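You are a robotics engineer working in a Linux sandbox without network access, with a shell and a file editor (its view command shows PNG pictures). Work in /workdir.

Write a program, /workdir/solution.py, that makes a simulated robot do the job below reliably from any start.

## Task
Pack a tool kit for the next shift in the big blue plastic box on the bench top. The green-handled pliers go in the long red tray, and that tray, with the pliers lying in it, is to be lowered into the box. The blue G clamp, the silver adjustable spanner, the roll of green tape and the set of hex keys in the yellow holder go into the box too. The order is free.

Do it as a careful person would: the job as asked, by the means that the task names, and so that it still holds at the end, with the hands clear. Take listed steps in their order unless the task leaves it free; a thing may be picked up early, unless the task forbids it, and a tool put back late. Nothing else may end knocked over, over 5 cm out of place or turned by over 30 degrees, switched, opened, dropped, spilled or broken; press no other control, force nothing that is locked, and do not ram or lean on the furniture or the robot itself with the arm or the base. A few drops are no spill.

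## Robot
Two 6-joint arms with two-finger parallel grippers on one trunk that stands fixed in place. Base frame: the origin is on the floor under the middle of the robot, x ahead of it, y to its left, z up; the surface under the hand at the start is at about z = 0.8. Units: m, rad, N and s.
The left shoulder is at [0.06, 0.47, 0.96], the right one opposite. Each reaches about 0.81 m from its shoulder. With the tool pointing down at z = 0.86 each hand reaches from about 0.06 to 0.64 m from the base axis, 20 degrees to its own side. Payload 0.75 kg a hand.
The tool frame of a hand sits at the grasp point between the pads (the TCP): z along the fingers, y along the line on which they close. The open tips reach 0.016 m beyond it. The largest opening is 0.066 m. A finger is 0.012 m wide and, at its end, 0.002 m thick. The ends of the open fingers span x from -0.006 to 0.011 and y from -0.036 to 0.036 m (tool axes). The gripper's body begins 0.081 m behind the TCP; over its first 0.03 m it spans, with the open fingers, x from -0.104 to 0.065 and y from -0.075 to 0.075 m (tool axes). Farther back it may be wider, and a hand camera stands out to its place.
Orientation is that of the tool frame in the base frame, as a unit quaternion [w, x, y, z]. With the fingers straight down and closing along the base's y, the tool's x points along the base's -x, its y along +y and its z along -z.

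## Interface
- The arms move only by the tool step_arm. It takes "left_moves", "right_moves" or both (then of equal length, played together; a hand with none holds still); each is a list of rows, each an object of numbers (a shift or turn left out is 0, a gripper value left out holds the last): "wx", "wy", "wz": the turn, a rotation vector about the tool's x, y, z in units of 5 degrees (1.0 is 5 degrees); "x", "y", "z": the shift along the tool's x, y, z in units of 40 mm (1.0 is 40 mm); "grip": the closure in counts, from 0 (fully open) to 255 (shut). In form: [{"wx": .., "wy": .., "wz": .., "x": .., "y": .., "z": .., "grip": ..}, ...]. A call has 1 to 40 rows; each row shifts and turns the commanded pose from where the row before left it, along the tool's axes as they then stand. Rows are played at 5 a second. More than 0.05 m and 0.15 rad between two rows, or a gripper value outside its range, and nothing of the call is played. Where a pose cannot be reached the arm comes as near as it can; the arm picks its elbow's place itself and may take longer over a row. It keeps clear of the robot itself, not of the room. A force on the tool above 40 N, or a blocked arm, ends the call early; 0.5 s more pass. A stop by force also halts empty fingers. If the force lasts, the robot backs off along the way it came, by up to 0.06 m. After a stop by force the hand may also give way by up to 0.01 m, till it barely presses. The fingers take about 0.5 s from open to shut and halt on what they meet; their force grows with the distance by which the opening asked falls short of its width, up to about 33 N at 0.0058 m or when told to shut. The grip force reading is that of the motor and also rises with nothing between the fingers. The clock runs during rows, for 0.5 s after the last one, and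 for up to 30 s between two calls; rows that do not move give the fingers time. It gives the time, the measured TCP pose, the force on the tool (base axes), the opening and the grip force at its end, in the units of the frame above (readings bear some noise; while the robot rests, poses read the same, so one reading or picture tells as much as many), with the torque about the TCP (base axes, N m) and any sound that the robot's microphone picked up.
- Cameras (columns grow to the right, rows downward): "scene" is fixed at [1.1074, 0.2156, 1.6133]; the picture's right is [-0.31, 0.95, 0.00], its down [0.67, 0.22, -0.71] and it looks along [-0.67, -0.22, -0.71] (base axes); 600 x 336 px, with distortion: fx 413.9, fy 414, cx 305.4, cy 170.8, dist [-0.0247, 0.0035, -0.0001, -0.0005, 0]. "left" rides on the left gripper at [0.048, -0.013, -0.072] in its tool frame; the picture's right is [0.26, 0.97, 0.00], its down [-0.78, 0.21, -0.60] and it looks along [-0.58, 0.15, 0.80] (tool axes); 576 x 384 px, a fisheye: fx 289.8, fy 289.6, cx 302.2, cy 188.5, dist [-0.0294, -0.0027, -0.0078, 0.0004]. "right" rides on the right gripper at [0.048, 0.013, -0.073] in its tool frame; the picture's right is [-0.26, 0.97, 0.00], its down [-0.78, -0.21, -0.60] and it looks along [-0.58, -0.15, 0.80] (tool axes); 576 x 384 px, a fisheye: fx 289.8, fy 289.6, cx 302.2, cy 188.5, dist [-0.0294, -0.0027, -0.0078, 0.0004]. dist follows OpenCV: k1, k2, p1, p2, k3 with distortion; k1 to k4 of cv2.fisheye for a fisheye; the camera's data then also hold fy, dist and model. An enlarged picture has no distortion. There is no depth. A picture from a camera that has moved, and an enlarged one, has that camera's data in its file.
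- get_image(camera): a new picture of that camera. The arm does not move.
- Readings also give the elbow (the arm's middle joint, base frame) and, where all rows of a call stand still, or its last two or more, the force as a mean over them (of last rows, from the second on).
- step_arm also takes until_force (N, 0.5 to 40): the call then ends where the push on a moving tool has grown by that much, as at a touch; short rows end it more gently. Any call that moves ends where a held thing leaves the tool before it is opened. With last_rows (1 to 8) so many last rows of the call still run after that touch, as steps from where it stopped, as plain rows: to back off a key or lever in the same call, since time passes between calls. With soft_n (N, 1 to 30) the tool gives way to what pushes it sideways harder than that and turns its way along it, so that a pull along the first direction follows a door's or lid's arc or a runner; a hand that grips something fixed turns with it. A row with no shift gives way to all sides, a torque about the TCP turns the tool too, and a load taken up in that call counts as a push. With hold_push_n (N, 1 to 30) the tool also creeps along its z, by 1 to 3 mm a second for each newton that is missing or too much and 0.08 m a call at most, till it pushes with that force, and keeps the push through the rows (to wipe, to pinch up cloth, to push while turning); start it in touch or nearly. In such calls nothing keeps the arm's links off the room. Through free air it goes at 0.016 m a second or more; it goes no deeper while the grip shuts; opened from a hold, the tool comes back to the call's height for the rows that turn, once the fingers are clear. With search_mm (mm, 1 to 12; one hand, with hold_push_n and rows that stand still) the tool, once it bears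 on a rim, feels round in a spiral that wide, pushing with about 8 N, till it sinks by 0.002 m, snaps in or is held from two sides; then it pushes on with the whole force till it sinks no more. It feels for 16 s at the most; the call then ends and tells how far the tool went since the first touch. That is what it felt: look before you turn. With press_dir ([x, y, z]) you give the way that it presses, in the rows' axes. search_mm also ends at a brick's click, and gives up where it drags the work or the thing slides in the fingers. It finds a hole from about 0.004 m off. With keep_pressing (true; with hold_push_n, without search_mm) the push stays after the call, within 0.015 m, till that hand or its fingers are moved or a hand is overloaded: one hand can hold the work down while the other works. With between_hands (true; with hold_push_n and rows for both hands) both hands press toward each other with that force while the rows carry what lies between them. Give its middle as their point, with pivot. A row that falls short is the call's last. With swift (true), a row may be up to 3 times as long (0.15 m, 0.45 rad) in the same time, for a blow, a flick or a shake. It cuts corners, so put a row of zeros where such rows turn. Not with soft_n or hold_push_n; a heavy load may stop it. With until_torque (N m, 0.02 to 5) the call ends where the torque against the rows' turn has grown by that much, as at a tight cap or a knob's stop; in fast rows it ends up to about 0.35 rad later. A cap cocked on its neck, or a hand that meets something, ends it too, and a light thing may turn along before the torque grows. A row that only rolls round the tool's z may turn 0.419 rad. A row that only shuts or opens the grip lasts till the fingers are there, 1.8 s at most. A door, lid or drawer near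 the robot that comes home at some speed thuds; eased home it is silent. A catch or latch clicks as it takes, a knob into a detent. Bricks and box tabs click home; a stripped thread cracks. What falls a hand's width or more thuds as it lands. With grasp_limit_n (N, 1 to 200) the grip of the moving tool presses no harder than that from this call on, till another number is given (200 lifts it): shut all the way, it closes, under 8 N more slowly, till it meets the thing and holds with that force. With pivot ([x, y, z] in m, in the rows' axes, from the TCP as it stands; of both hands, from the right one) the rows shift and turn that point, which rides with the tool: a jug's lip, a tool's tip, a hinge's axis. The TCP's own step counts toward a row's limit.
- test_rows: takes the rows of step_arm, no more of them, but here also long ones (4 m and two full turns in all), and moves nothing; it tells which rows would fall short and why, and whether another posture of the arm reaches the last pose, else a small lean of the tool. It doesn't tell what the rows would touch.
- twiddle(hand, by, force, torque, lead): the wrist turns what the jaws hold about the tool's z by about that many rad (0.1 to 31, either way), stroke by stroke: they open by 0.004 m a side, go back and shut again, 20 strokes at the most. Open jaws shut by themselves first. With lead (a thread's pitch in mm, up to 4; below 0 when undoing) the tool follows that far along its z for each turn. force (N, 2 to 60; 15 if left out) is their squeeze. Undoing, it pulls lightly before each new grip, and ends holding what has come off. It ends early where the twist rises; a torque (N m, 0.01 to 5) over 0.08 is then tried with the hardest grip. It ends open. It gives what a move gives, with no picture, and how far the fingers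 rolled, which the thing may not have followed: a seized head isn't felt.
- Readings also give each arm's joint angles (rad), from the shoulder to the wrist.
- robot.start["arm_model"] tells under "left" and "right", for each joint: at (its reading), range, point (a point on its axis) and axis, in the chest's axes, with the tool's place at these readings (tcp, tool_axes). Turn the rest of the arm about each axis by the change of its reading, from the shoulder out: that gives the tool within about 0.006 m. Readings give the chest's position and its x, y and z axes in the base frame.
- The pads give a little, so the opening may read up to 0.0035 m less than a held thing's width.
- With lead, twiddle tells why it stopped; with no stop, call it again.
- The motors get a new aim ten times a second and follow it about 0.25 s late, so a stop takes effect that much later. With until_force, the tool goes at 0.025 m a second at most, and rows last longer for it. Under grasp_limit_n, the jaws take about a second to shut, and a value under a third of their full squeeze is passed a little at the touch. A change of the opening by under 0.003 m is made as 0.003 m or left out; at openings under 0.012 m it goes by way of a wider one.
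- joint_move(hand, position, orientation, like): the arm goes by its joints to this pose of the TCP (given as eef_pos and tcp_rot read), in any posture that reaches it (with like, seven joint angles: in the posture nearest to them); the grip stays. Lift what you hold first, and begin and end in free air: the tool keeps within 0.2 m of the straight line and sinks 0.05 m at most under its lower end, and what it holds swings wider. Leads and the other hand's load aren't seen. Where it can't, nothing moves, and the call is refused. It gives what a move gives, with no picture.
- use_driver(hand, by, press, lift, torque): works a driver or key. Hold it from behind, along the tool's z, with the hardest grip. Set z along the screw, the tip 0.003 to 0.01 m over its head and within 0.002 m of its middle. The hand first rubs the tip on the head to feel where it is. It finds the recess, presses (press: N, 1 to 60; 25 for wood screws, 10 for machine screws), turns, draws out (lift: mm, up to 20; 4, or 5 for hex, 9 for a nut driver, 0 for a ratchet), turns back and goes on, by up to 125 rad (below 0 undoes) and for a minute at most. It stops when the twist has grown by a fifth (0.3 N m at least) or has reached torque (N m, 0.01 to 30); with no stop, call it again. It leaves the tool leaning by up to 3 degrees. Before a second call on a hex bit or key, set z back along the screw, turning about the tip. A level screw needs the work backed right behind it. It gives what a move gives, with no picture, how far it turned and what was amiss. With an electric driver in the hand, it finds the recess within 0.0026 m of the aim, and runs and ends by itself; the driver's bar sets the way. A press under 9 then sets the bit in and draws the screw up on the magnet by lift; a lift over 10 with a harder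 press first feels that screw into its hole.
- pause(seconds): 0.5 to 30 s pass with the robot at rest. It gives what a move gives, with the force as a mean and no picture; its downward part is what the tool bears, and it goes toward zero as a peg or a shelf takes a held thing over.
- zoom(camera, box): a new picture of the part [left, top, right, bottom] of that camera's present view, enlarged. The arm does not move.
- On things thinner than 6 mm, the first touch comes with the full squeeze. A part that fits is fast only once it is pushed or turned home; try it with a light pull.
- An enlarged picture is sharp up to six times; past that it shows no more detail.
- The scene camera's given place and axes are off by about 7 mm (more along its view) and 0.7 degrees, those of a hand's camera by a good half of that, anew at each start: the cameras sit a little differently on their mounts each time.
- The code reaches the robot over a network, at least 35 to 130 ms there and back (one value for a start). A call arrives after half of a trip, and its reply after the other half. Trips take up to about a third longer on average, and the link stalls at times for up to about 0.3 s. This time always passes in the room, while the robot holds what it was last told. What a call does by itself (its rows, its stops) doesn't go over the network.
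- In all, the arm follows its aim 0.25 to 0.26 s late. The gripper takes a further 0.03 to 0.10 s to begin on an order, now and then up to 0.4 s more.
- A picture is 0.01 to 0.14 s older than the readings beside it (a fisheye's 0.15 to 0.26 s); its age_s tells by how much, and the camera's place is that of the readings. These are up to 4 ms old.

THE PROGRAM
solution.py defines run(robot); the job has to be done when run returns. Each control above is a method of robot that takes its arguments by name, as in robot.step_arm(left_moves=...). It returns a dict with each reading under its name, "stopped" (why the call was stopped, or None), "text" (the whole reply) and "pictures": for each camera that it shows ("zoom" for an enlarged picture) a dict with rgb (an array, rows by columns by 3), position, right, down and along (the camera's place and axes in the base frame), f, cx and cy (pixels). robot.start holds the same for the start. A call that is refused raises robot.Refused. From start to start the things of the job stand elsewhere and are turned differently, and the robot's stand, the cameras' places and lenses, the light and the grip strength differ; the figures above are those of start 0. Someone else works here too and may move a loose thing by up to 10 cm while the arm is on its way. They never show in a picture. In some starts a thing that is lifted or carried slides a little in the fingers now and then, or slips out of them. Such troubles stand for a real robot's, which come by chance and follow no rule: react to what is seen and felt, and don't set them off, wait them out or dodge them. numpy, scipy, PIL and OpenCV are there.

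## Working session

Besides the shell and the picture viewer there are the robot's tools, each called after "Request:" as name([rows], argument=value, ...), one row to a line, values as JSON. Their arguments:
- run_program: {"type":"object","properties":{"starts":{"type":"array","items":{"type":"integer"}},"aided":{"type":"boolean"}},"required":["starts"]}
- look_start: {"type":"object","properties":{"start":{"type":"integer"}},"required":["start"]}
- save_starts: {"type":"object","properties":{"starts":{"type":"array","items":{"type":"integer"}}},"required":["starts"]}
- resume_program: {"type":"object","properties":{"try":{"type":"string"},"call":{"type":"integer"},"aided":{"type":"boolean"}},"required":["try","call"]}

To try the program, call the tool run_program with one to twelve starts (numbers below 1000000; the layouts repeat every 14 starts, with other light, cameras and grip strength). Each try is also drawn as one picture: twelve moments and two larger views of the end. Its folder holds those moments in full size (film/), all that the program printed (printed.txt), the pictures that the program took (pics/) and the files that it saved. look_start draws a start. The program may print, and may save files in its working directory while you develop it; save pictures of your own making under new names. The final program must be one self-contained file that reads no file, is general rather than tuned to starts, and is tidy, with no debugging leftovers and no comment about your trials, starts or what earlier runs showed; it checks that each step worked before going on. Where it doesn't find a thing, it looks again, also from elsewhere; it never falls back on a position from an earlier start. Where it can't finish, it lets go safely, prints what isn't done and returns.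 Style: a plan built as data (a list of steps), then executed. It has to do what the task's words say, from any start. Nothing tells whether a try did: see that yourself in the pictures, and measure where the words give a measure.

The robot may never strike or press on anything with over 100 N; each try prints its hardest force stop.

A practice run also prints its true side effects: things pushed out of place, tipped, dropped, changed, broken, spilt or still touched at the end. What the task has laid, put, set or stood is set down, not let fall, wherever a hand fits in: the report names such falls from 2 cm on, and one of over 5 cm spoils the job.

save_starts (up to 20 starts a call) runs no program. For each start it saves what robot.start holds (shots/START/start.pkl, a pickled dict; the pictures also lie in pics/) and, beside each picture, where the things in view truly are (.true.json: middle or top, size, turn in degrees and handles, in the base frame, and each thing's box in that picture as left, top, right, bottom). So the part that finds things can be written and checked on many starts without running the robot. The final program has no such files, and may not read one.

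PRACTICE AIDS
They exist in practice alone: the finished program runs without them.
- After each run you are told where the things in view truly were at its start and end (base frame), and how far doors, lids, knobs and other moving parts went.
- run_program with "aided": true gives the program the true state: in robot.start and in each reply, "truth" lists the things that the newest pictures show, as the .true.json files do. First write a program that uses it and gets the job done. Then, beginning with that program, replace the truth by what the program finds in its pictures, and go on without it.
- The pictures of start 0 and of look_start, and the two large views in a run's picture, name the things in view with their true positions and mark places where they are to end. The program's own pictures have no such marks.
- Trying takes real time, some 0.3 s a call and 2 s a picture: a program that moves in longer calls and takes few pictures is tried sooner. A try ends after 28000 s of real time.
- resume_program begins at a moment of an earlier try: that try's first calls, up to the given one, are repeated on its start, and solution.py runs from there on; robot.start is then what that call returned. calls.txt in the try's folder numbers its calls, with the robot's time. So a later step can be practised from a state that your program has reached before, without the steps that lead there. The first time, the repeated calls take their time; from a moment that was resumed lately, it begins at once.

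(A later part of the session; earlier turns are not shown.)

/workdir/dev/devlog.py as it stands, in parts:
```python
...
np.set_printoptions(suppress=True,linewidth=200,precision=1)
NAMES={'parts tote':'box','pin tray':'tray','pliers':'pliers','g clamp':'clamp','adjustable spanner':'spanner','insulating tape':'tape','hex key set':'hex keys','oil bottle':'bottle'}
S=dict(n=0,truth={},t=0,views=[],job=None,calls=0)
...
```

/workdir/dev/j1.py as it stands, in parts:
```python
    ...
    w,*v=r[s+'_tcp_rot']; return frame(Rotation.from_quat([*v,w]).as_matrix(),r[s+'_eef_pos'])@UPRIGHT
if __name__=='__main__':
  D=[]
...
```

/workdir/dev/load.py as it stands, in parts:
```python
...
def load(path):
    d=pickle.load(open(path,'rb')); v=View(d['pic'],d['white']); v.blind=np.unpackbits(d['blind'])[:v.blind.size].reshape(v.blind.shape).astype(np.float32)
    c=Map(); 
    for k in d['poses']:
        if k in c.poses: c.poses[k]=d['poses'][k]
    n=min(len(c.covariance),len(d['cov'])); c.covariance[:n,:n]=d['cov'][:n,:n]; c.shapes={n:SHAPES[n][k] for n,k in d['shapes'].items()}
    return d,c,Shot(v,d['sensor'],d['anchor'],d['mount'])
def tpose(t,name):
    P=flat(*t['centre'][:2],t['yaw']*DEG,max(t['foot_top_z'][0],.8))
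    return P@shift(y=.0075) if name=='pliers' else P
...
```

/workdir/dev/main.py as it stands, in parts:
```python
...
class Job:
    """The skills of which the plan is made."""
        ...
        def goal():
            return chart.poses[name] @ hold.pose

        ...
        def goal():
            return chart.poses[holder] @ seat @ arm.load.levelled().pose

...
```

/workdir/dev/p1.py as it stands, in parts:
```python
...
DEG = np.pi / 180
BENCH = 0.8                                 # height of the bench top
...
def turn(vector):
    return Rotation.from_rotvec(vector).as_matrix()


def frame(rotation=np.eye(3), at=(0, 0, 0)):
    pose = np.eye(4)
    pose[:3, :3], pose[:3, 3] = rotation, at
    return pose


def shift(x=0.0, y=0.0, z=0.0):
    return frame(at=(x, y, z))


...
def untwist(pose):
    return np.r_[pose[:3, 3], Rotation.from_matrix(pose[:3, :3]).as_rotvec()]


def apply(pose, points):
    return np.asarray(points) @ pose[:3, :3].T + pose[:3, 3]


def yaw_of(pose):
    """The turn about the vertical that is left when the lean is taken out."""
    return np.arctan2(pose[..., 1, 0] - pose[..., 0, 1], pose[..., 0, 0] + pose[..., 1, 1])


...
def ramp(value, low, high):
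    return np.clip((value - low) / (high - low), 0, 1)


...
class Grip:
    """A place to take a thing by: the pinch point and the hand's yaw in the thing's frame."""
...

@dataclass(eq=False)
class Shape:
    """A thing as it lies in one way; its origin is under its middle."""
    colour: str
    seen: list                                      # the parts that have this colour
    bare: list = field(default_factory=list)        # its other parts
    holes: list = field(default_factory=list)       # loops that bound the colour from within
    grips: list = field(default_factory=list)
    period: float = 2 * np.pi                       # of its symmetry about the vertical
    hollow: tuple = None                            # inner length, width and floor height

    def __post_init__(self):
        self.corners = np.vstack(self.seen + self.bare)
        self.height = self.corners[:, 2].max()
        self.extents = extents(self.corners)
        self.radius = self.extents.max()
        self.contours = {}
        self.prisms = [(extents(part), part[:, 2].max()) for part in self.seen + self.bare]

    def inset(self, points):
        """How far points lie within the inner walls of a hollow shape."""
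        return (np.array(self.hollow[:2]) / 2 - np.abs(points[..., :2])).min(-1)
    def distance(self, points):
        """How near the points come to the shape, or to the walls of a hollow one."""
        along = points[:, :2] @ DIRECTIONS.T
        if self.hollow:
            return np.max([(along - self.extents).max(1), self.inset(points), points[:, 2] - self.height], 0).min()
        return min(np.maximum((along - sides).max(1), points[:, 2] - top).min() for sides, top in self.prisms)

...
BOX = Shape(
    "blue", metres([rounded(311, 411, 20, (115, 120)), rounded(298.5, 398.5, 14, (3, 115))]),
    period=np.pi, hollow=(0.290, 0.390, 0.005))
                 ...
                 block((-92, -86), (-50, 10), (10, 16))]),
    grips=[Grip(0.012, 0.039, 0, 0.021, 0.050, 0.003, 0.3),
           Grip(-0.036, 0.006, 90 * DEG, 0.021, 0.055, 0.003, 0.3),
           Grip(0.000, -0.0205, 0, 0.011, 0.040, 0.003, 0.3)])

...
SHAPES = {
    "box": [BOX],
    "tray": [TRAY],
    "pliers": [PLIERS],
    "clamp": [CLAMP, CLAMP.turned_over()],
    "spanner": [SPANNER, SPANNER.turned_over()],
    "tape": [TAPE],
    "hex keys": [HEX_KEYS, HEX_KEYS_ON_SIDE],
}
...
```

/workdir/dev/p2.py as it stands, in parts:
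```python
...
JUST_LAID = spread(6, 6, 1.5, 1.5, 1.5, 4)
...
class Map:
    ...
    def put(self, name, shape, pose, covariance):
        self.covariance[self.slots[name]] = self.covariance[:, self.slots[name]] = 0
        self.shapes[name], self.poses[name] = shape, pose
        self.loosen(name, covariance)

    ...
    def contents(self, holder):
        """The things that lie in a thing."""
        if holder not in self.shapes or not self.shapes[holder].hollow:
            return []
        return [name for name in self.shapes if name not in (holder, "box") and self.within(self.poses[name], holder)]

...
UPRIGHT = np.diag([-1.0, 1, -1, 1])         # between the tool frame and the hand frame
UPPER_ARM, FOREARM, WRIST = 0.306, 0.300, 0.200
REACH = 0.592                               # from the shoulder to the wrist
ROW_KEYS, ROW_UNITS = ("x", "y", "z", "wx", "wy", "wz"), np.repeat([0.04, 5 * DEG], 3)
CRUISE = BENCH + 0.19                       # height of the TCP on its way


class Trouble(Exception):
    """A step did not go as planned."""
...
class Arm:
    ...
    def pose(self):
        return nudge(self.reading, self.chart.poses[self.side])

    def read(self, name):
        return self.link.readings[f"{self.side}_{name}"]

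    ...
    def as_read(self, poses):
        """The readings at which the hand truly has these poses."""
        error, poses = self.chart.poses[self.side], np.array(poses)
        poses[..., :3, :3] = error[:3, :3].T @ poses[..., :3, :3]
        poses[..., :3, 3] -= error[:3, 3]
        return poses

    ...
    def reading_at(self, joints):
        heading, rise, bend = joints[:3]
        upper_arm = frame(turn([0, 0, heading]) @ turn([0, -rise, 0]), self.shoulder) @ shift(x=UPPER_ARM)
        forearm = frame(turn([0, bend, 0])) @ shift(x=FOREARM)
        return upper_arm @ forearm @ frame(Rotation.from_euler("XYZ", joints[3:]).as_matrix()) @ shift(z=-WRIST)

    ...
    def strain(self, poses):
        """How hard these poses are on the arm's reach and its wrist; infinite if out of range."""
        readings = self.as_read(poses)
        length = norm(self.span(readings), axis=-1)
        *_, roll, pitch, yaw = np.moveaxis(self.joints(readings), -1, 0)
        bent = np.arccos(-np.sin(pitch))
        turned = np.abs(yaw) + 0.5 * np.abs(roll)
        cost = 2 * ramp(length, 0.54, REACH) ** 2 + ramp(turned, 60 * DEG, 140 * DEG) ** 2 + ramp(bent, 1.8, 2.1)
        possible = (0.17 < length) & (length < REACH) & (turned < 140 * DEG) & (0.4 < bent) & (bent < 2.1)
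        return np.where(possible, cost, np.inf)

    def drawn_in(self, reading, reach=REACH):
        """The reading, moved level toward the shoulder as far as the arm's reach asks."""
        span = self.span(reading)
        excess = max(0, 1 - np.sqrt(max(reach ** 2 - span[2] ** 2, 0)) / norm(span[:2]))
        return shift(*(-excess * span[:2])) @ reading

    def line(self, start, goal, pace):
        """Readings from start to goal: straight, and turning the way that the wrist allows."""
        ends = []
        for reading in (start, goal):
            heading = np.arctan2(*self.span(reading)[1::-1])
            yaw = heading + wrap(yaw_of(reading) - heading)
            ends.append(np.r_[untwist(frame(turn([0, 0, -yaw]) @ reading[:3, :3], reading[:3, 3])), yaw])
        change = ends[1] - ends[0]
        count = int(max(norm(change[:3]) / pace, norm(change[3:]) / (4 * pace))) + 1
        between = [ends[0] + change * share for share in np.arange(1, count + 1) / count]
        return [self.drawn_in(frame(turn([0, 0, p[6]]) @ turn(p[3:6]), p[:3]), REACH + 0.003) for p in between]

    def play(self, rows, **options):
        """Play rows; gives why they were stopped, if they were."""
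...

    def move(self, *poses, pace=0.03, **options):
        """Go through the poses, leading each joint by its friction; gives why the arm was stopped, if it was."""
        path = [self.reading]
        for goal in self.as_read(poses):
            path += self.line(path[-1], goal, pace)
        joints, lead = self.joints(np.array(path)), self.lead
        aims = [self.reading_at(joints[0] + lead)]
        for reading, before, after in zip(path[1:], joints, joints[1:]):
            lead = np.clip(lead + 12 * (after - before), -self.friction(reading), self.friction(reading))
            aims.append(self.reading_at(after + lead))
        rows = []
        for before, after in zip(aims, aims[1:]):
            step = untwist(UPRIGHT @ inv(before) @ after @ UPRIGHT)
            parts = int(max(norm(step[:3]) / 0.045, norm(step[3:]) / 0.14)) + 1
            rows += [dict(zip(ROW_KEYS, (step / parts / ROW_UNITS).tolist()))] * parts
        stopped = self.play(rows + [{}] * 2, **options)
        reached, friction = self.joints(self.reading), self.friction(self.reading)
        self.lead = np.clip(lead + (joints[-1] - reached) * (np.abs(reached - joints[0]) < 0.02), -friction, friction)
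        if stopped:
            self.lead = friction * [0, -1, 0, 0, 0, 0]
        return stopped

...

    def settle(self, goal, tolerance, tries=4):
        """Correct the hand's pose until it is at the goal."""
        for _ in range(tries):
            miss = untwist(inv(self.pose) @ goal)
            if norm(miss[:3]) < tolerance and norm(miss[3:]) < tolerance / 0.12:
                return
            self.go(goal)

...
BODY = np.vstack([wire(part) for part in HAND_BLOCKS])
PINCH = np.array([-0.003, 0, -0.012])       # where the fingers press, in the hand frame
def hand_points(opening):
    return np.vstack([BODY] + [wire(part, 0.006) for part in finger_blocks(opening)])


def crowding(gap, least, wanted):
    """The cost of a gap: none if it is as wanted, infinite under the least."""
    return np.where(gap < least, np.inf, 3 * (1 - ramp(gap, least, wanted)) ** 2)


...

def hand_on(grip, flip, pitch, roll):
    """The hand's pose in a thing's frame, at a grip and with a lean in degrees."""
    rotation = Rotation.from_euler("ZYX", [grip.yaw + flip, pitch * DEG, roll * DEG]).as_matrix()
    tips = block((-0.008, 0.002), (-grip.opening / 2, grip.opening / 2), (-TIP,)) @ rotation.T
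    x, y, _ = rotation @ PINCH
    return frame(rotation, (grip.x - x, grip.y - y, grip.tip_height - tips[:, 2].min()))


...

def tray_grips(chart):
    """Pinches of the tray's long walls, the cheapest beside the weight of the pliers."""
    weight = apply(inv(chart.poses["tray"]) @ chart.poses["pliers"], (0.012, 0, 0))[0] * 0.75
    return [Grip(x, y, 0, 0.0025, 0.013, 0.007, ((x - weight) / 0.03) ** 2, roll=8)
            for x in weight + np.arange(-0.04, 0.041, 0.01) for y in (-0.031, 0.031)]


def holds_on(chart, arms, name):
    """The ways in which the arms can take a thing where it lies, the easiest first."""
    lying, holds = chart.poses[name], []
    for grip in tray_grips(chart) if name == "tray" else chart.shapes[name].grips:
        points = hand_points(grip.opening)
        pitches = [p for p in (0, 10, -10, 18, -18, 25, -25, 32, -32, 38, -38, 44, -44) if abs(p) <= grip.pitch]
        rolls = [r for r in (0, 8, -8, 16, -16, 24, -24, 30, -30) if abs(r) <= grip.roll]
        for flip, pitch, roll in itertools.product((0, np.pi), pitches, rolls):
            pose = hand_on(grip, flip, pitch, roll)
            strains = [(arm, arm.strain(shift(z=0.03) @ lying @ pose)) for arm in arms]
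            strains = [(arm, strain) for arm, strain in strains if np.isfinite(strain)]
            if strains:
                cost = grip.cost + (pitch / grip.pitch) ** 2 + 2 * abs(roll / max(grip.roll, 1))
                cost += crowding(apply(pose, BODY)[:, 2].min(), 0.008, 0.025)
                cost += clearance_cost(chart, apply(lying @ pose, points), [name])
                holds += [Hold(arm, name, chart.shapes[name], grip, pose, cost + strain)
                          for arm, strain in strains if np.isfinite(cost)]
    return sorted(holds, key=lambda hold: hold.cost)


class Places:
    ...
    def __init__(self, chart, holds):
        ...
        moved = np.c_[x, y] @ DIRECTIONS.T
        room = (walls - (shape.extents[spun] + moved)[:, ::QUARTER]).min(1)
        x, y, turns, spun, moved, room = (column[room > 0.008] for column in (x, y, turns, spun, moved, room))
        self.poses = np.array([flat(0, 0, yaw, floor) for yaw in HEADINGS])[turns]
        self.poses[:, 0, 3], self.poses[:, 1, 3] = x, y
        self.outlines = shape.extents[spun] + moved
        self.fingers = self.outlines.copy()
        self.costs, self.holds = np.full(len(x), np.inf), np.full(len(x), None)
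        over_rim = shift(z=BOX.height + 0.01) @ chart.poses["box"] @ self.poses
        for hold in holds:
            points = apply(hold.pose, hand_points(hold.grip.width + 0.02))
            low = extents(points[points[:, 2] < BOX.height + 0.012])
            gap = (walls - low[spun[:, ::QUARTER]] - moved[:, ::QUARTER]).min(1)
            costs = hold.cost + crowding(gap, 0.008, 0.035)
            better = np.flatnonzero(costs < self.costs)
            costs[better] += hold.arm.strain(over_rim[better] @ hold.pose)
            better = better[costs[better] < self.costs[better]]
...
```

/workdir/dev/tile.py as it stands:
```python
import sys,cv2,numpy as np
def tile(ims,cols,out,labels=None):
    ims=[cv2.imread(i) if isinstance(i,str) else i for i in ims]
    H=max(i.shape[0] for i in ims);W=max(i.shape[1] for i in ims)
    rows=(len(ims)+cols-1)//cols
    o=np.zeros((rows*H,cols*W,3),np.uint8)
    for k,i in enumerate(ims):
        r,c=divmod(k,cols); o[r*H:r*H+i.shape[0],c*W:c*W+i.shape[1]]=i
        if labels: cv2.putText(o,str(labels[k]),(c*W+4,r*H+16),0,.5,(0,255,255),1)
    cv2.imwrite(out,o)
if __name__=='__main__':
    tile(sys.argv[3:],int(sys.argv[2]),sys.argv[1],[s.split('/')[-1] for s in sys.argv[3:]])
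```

View /workdir/dev/t.png

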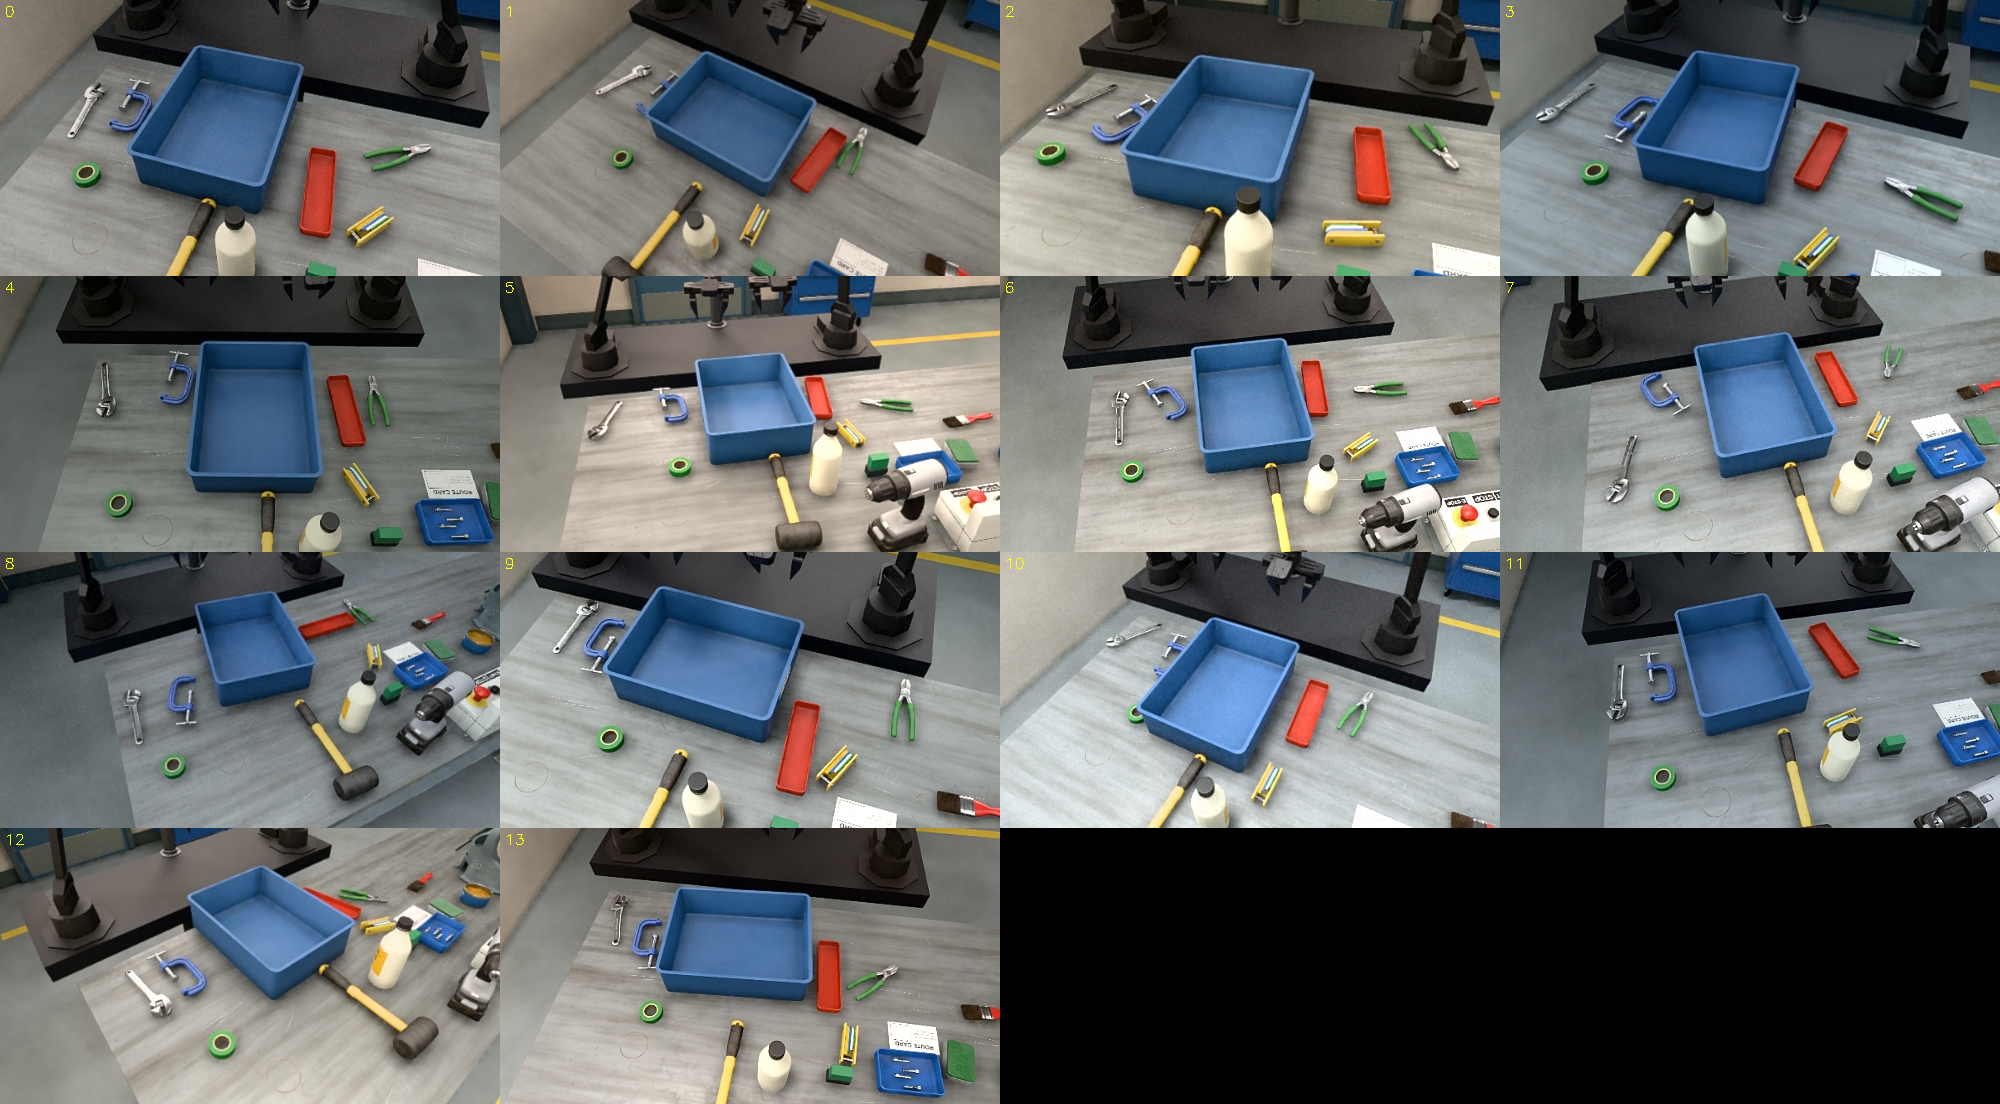

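```bash
cd /workdir/dev; cp p1.py p1.bak; cp p2.py p2.bak; cp p3.py p3.bak; python - <<'X'
import re
def sub(path,a,b,n=1):
    s=open(path).read(); assert s.count(a)>=1,(path,a); s=s.replace(a,b) if n==0 else s.replace(a,b,n); open(path,'w').write(s)
# clamp grips
sub('p1.py','''    grips=[Grip(0.012, 0.039, 0, 0.021, 0.050, 0.003, 0.3),
           Grip(-0.036, 0.006, 90 * DEG, 0.021, 0.055, 0.003, 0.3),
           Grip(0.000, -0.0205, 0, 0.011, 0.040, 0.003, 0.3)])''','''    grips=[Grip(0.014, 0.039, 0, 0.021, 0.046, 0.003, roll=24),
           Grip(-0.036, 0.006, 90 * DEG, 0.021, 0.050, 0.003, 4.0)])''')
# arm
sub('p2.py','''REACH = 0.592                               # from the shoulder to the wrist
''','''EASY_REACH, REACH = 0.570, 0.592            # from the shoulder to the wrist
''')
sub('p2.py','''CRUISE = BENCH + 0.19                       # height of the TCP on its way
''','''CRUISE = BENCH + 0.185                      # height of the TCP on its way
TOUCH = 17.0                                # upward force that is more than the joints' friction, N
''')
sub('p2.py','''        cost = 2 * ramp(length, 0.54, REACH) ** 2 + ramp(turned, 60 * DEG, 140 * DEG) ** 2 + ramp(bent, 1.8, 2.1)
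''','''        cost = 1.5 * ramp(length, 0.53, REACH) ** 2 + 5 * ramp(length, EASY_REACH, REACH) ** 2
        cost += ramp(turned, 60 * DEG, 140 * DEG) ** 2 + ramp(bent, 1.8, 2.1)
''')
sub('p2.py','''    def drawn_in(self, reading, reach=REACH):
        """The reading, moved level toward the shoulder as far as the arm's reach asks."""
        span = self.span(reading)
        excess = max(0, 1 - np.sqrt(max(reach ** 2 - span[2] ** 2, 0)) / norm(span[:2]))
        return shift(*(-excess * span[:2])) @ reading
''','''    def drawn_in(self, pose, reach, span=None):
        """The pose, moved level toward the shoulder as far as this reach asks."""
        span = self.span(self.as_read(pose)) if span is None else span
        excess = max(0, 1 - np.sqrt(max(reach ** 2 - span[2] ** 2, 0)) / norm(span[:2]))
        return shift(*(-excess * span[:2])) @ pose
''')
sub('p2.py','''        return [self.drawn_in(frame(turn([0, 0, p[6]]) @ turn(p[3:6]), p[:3]), REACH + 0.003) for p in between]
''','''        between = [frame(turn([0, 0, p[6]]) @ turn(p[3:6]), p[:3]) for p in between]
        reach = np.clip(max(norm(self.span(start)), norm(self.span(goal))), EASY_REACH, REACH + 0.003)
        return [self.drawn_in(reading, reach, self.span(reading)) for reading in between]
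''')
s=open('p2.py').read()
a=s.index('    def move(self, *poses'); b=s.index('    def settle(self')
s=s[:a]+'''    def move(self, goal, pace, **options):
        """Go to a pose, leading each joint by its friction; gives why the arm was stopped, if it was."""
        path = [self.reading] + self.line(self.reading, self.as_read(goal), pace)
        joints, lead = self.joints(np.array(path)), self.lead
        aims = [self.reading_at(joints[0] + lead)]
        for reading, before, after in zip(path[1:], joints, joints[1:]):
            lead = np.clip(lead + 12 * (after - before), -self.friction(reading), self.friction(reading))
            aims.append(self.reading_at(after + lead))
        rows = []
        for before, after, bend in zip(aims, aims[1:], np.diff(joints[:, 2])):
            step = untwist(UPRIGHT @ inv(before) @ after @ UPRIGHT)
            parts = int(max(norm(step[:3]) / 0.045, norm(step[3:]) / 0.14, abs(bend) / 0.1)) + 1
            rows += [dict(zip(ROW_KEYS, (step / parts / ROW_UNITS).tolist()))] * parts
        stopped = self.play(rows + [{}] * 2, **options)
        reached, friction = self.joints(self.reading), self.friction(self.reading)
        lead = np.clip(lead + (joints[-1] - reached) * (np.abs(reached - joints[0]) < 0.02), -friction, friction)
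        self.lead = np.zeros(6) if stopped else lead
        if self.has_lost_load():
            raise Trouble(f"the {self.load.hold.name} slipped out of the fingers")
        return stopped

    def has_lost_load(self):
        return self.load is not None and self.read("width") < 0.4 * self.load.width

    def go(self, goal, pace=0.03):
        """Go to a pose in free air; with the arm stretched, its own friction may stop it on the way."""
        for slower in (1, 2, 3):
            stopped = self.move(goal, pace / slower)
            if not stopped:
                return
            if norm(self.span(self.reading)) < EASY_REACH - 0.02:
                break
        raise Trouble(f"the {self.side} arm was stopped: {stopped}")

    def lower(self, goal):
        """Go down to a pose or until a touch; gives how much is left."""
        stalls = 0
        while stalls < 2:
            height = self.pose[2, 3]
            guard = np.clip(TOUCH - self.read("contact_force")[2], 6, 35)
            if not self.move(goal, 0.03, until_force=float(guard)) or self.pose[2, 3] < goal[2, 3] + 0.006:
                break
            stalls += self.pose[2, 3] > height - 0.006
        return self.pose[2, 3] - goal[2, 3]

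'''+s[b:]
a=s.index('@dataclass(eq=False)\nclass Load'); b=s.index('def hand_on')
s=s[:a]+'''@dataclass(eq=False)
class Load:
    """A thing that is being carried."""
    hold: Hold              # as it was taken
    pose: np.ndarray        # of the hand in the thing's frame, as last seen
    width: float            # of the fingers when they had shut on it
    origin: np.ndarray      # of the thing where it was taken
    contents: dict          # the poses, in its frame, of what lies in it

    def holds(self):
        """Two ways to set it down: held level as it hangs, or left to be turned level by the floor."""
        pinch = apply(self.hold.pose, PINCH)
        slide = self.hold.pose @ inv(self.pose)
        level = frame(turn([0, 0, yaw_of(slide)]), apply(slide, pinch)) @ shift(*-pinch)
        droop = np.arccos(min(slide[2, 2], 1))
        headroom = crowding(apply(self.pose, BODY)[:, 2].min(), 0.008, 0.025)
        return [replace(self.hold, pose=self.pose, cost=headroom),
                replace(self.hold, pose=inv(level) @ self.hold.pose, cost=(droop / (8 * DEG)) ** 2)]


'''+s[b:]
a=s.index('def tray_grips'); b=s.index('def holds_on')
s=s[:a]+'''def tray_grips(chart):
    """Pinches of the tray's long walls, the cheapest beside the weight of what lies in it."""
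    weight = sum(0.75 * apply(inv(chart.poses["tray"]) @ chart.poses[name], (0.012, 0, 0))[0]
                 for name in chart.contents("tray")[:1])
    return [Grip(x, y, 0, 0.0025, 0.013, 0.007, ((x - weight) / 0.03) ** 2, roll=8)
            for x in weight + np.arange(-0.04, 0.041, 0.01) for y in (-0.031, 0.031)]


'''+s[b:]
s=s.replace("over_rim = shift(z=BOX.height + 0.01)","over_rim = shift(z=BOX.height + 0.02)")
open('p2.py','w').write(s)
X
cat > plan.py <<'X'
from load import *
import json,sys,time
NAMES={'parts tote':'box','pin tray':'tray','pliers':'pliers','g clamp':'clamp','adjustable spanner':'spanner','insulating tape':'tape','hex key set':'hex keys'}
def truth(s):
    T={}
    for k in (s,s+14,s+28):
        for f in glob.glob(f'../shots/{k}/pics/*.true.json'):
            d=json.load(open(f))
            for t in (d if isinstance(d,list) else d['things']):
                if t['name'] in NAMES: T.setdefault(NAMES[t['name']],t)
    return T
class R:
    Refused=KeyError
    def __init__(s,k): s.start=pickle.load(open(f'../shots/{k}/start.pkl','rb'))
def setup(s):
    job=Job(R(s)); T=truth(s)
    for n in SHAPES:
        if n in T: job.chart.put(n,SHAPES[n][0],tpose(T[n],n),JUST_LAID)
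        else: print('missing',n)
    return job
def desc(h):
    e=Rotation.from_matrix(h.pose[:3,:3]).as_euler('ZYX',degrees=True)
    return f"{h.arm.side[0]} g({h.grip.x*1000:.0f},{h.grip.y*1000:.0f}) p{e[1]:.0f} r{e[2]:.0f} c{h.cost:.1f}"
if __name__=='__main__':
  for s in range(14):
    job=setup(s); c=job.chart; out=[]
    for n in SHAPES:
        if n=='box' or n not in c.shapes: continue
        hs=holds_on(c,job.arms,n)
        if not hs: out.append(n+': NONE'); continue
        h=hs[0]; P=c.poses[n]@h.pose
        gap=BOX.distance(apply(inv(c.poses['box'])@P,hand_points(h.grip.opening)))
        out.append(f"{n[:4]}: {desc(h)} L{norm(h.arm.span(P))*1000:.0f} b{gap*1000:.0f}")
    print(s,' | '.join(out))
X
cat p1.py p2.py p3.py > main.py; python plan.py
```

```text
0 tray: l g(0,-31) p0 r0 c0.0 L532 b60 | plie: l g(29,0) p0 r0 c0.0 L312 b189 | clam: r g(14,39) p-10 r8 c1.1 L370 b21 | span: r g(18,1) p0 r0 c0.0 L394 b168 | tape: r g(-12,21) p-25 r0 c0.3 L531 b51 | hex : l g(0,0) p-10 r0 c0.1 L531 b149
1 tray: l g(10,31) p0 r0 c0.2 L378 b25 | plie: l g(31,0) p-10 r0 c1.4 L204 b80 | clam: r g(-36,6) p-25 r-0 c4.6 L388 b28 | span: r g(18,1) p0 r0 c0.0 L404 b148 | tape: r g(-21,-12) p-44 r0 c3.3 L567 b16 | hex : l g(0,0) p-18 r-30 c4.3 L564 b13
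2 tray: l g(0,-31) p0 r0 c0.0 L448 b50 | plie: l g(29,0) p0 r0 c0.0 L320 b233 | clam: r g(14,39) p18 r0 c0.5 L525 b23 | span: r g(18,1) p0 r0 c0.0 L366 b214 | tape: r g(12,21) p-10 r0 c0.1 L531 b160 | hex : l g(0,0) p-25 r8 c1.5 L563 b67
3 tray: l g(0,-31) p0 r0 c0.0 L408 b49 | plie: l g(29,0) p0 r0 c0.0 L400 b242 | clam: r g(14,39) p0 r0 c0.0 L443 b66 | span: r g(18,1) p0 r0 c0.0 L447 b250 | tape: r g(21,12) p-38 r0 c0.8 L544 b47 | hex : l g(0,0) p-32 r0 c0.8 L545 b84
4 tray: l g(0,31) p0 r0 c0.0 L424 b58 | plie: l g(29,0) p0 r0 c0.0 L347 b125 | clam: r g(-36,6) p-25 r-0 c4.5 L326 b28 | span: r g(18,1) p0 r0 c0.0 L364 b200 | tape: r g(-21,12) p-44 r0 c2.1 L560 b91 | hex : l g(0,0) p-25 r-16 c1.6 L544 b34
5 tray: l g(0,31) p0 r0 c0.0 L368 b45 | plie: l g(29,0) p0 r0 c0.0 L386 b219 | clam: r g(14,39) p-10 r24 c3.0 L330 b17 | span: r g(18,1) p0 r0 c0.0 L339 b226 | tape: r g(12,21) p-25 r0 c0.5 L546 b29 | hex : l g(0,0) p-10 r0 c0.1 L520 b49
6 tray: l g(0,31) p-10 r0 c0.1 L402 b29 | plie: l g(29,0) p0 r0 c0.1 L411 b140 | clam: r g(14,39) p-25 r16 c1.8 L331 b26 | span: r g(18,1) p0 r0 c0.0 L391 b169 | tape: r g(-21,12) p-25 r0 c0.3 L523 b116 | hex : l g(0,0) p-32 r8 c1.5 L551 b92
7 tray: l g(0,31) p0 r0 c0.0 L344 b78 | plie: l g(29,0) p0 r0 c0.0 L320 b236 | clam: r g(14,39) p0 r0 c0.0 L336 b74 | span: r g(18,1) p0 r0 c0.0 L525 b165 | tape: r g(24,0) p-32 r0 c0.5 L535 b89 | hex : l g(0,0) p-10 r0 c0.1 L520 b76
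8 tray: l g(0,-31) p0 r0 c0.0 L378 b51 | plie: l g(29,0) p0 r0 c0.0 L322 b259 | clam: r g(14,39) p0 r0 c0.0 L490 b55 | span: r g(18,1) p0 r0 c0.0 L471 b176 | tape: r g(-12,-21) p-38 r0 c1.5 L571 b121 | hex : l g(0,0) p-18 r0 c0.3 L544 b189
9 tray: l g(0,-31) p10 r0 c0.2 L491 b25 | plie: l g(29,0) p0 r0 c0.0 L253 b209 | clam: r g(14,39) p0 r0 c0.0 L338 b75 | span: r g(18,1) p0 r0 c0.0 L266 b149 | tape: r g(-21,12) p-38 r-8 c3.3 L568 b23 | hex : l g(0,0) p0 r0 c0.0 L475 b82
10 tray: l g(0,-31) p0 r0 c0.0 L409 b43 | plie: l g(29,0) p0 r0 c0.0 L294 b144 | clam: r g(14,39) p-18 r24 c3.3 L385 b15 | span: r g(18,1) p0 r0 c0.0 L347 b211 | tape: r g(-12,21) p-38 r0 c1.4 L543 b19 | hex : l g(0,0) p-32 r-24 c2.4 L545 b29
11 tray: l g(0,-31) p0 r0 c0.0 L397 b117 | plie: l g(29,0) p0 r0 c0.0 L335 b338 | clam: r g(14,39) p10 r24 c3.1 L392 b16 | span: r g(18,1) p0 r0 c0.0 L385 b138 | tape: r g(0,24) p-38 r0 c0.8 L539 b70 | hex : l g(0,0) p-32 r16 c2.1 L558 b38
12 tray: l g(0,-31) p0 r0 c0.0 L425 b78 | plie: l g(29,0) p0 r0 c0.0 L467 b208 | clam: r g(14,39) p0 r0 c0.5 L414 b21 | span: r g(18,1) p0 r0 c0.0 L375 b155 | tape: r g(-24,0) p-25 r0 c0.3 L528 b95 | hex : l g(0,0) p0 r-16 c1.3 L542 b98
13 tray: l g(0,31) p-10 r0 c0.9 L460 b17 | plie: l g(29,0) p0 r0 c0.0 L445 b108 | clam: r g(14,39) p0 r0 c0.0 L443 b45 | span: r g(18,1) p0 r0 c0.0 L332 b130 | tape: r g(-0,-24) p-44 r0 c4.8 L575 b11 | hex : l g(0,0) p-32 r0 c1.3 L569 b53
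```

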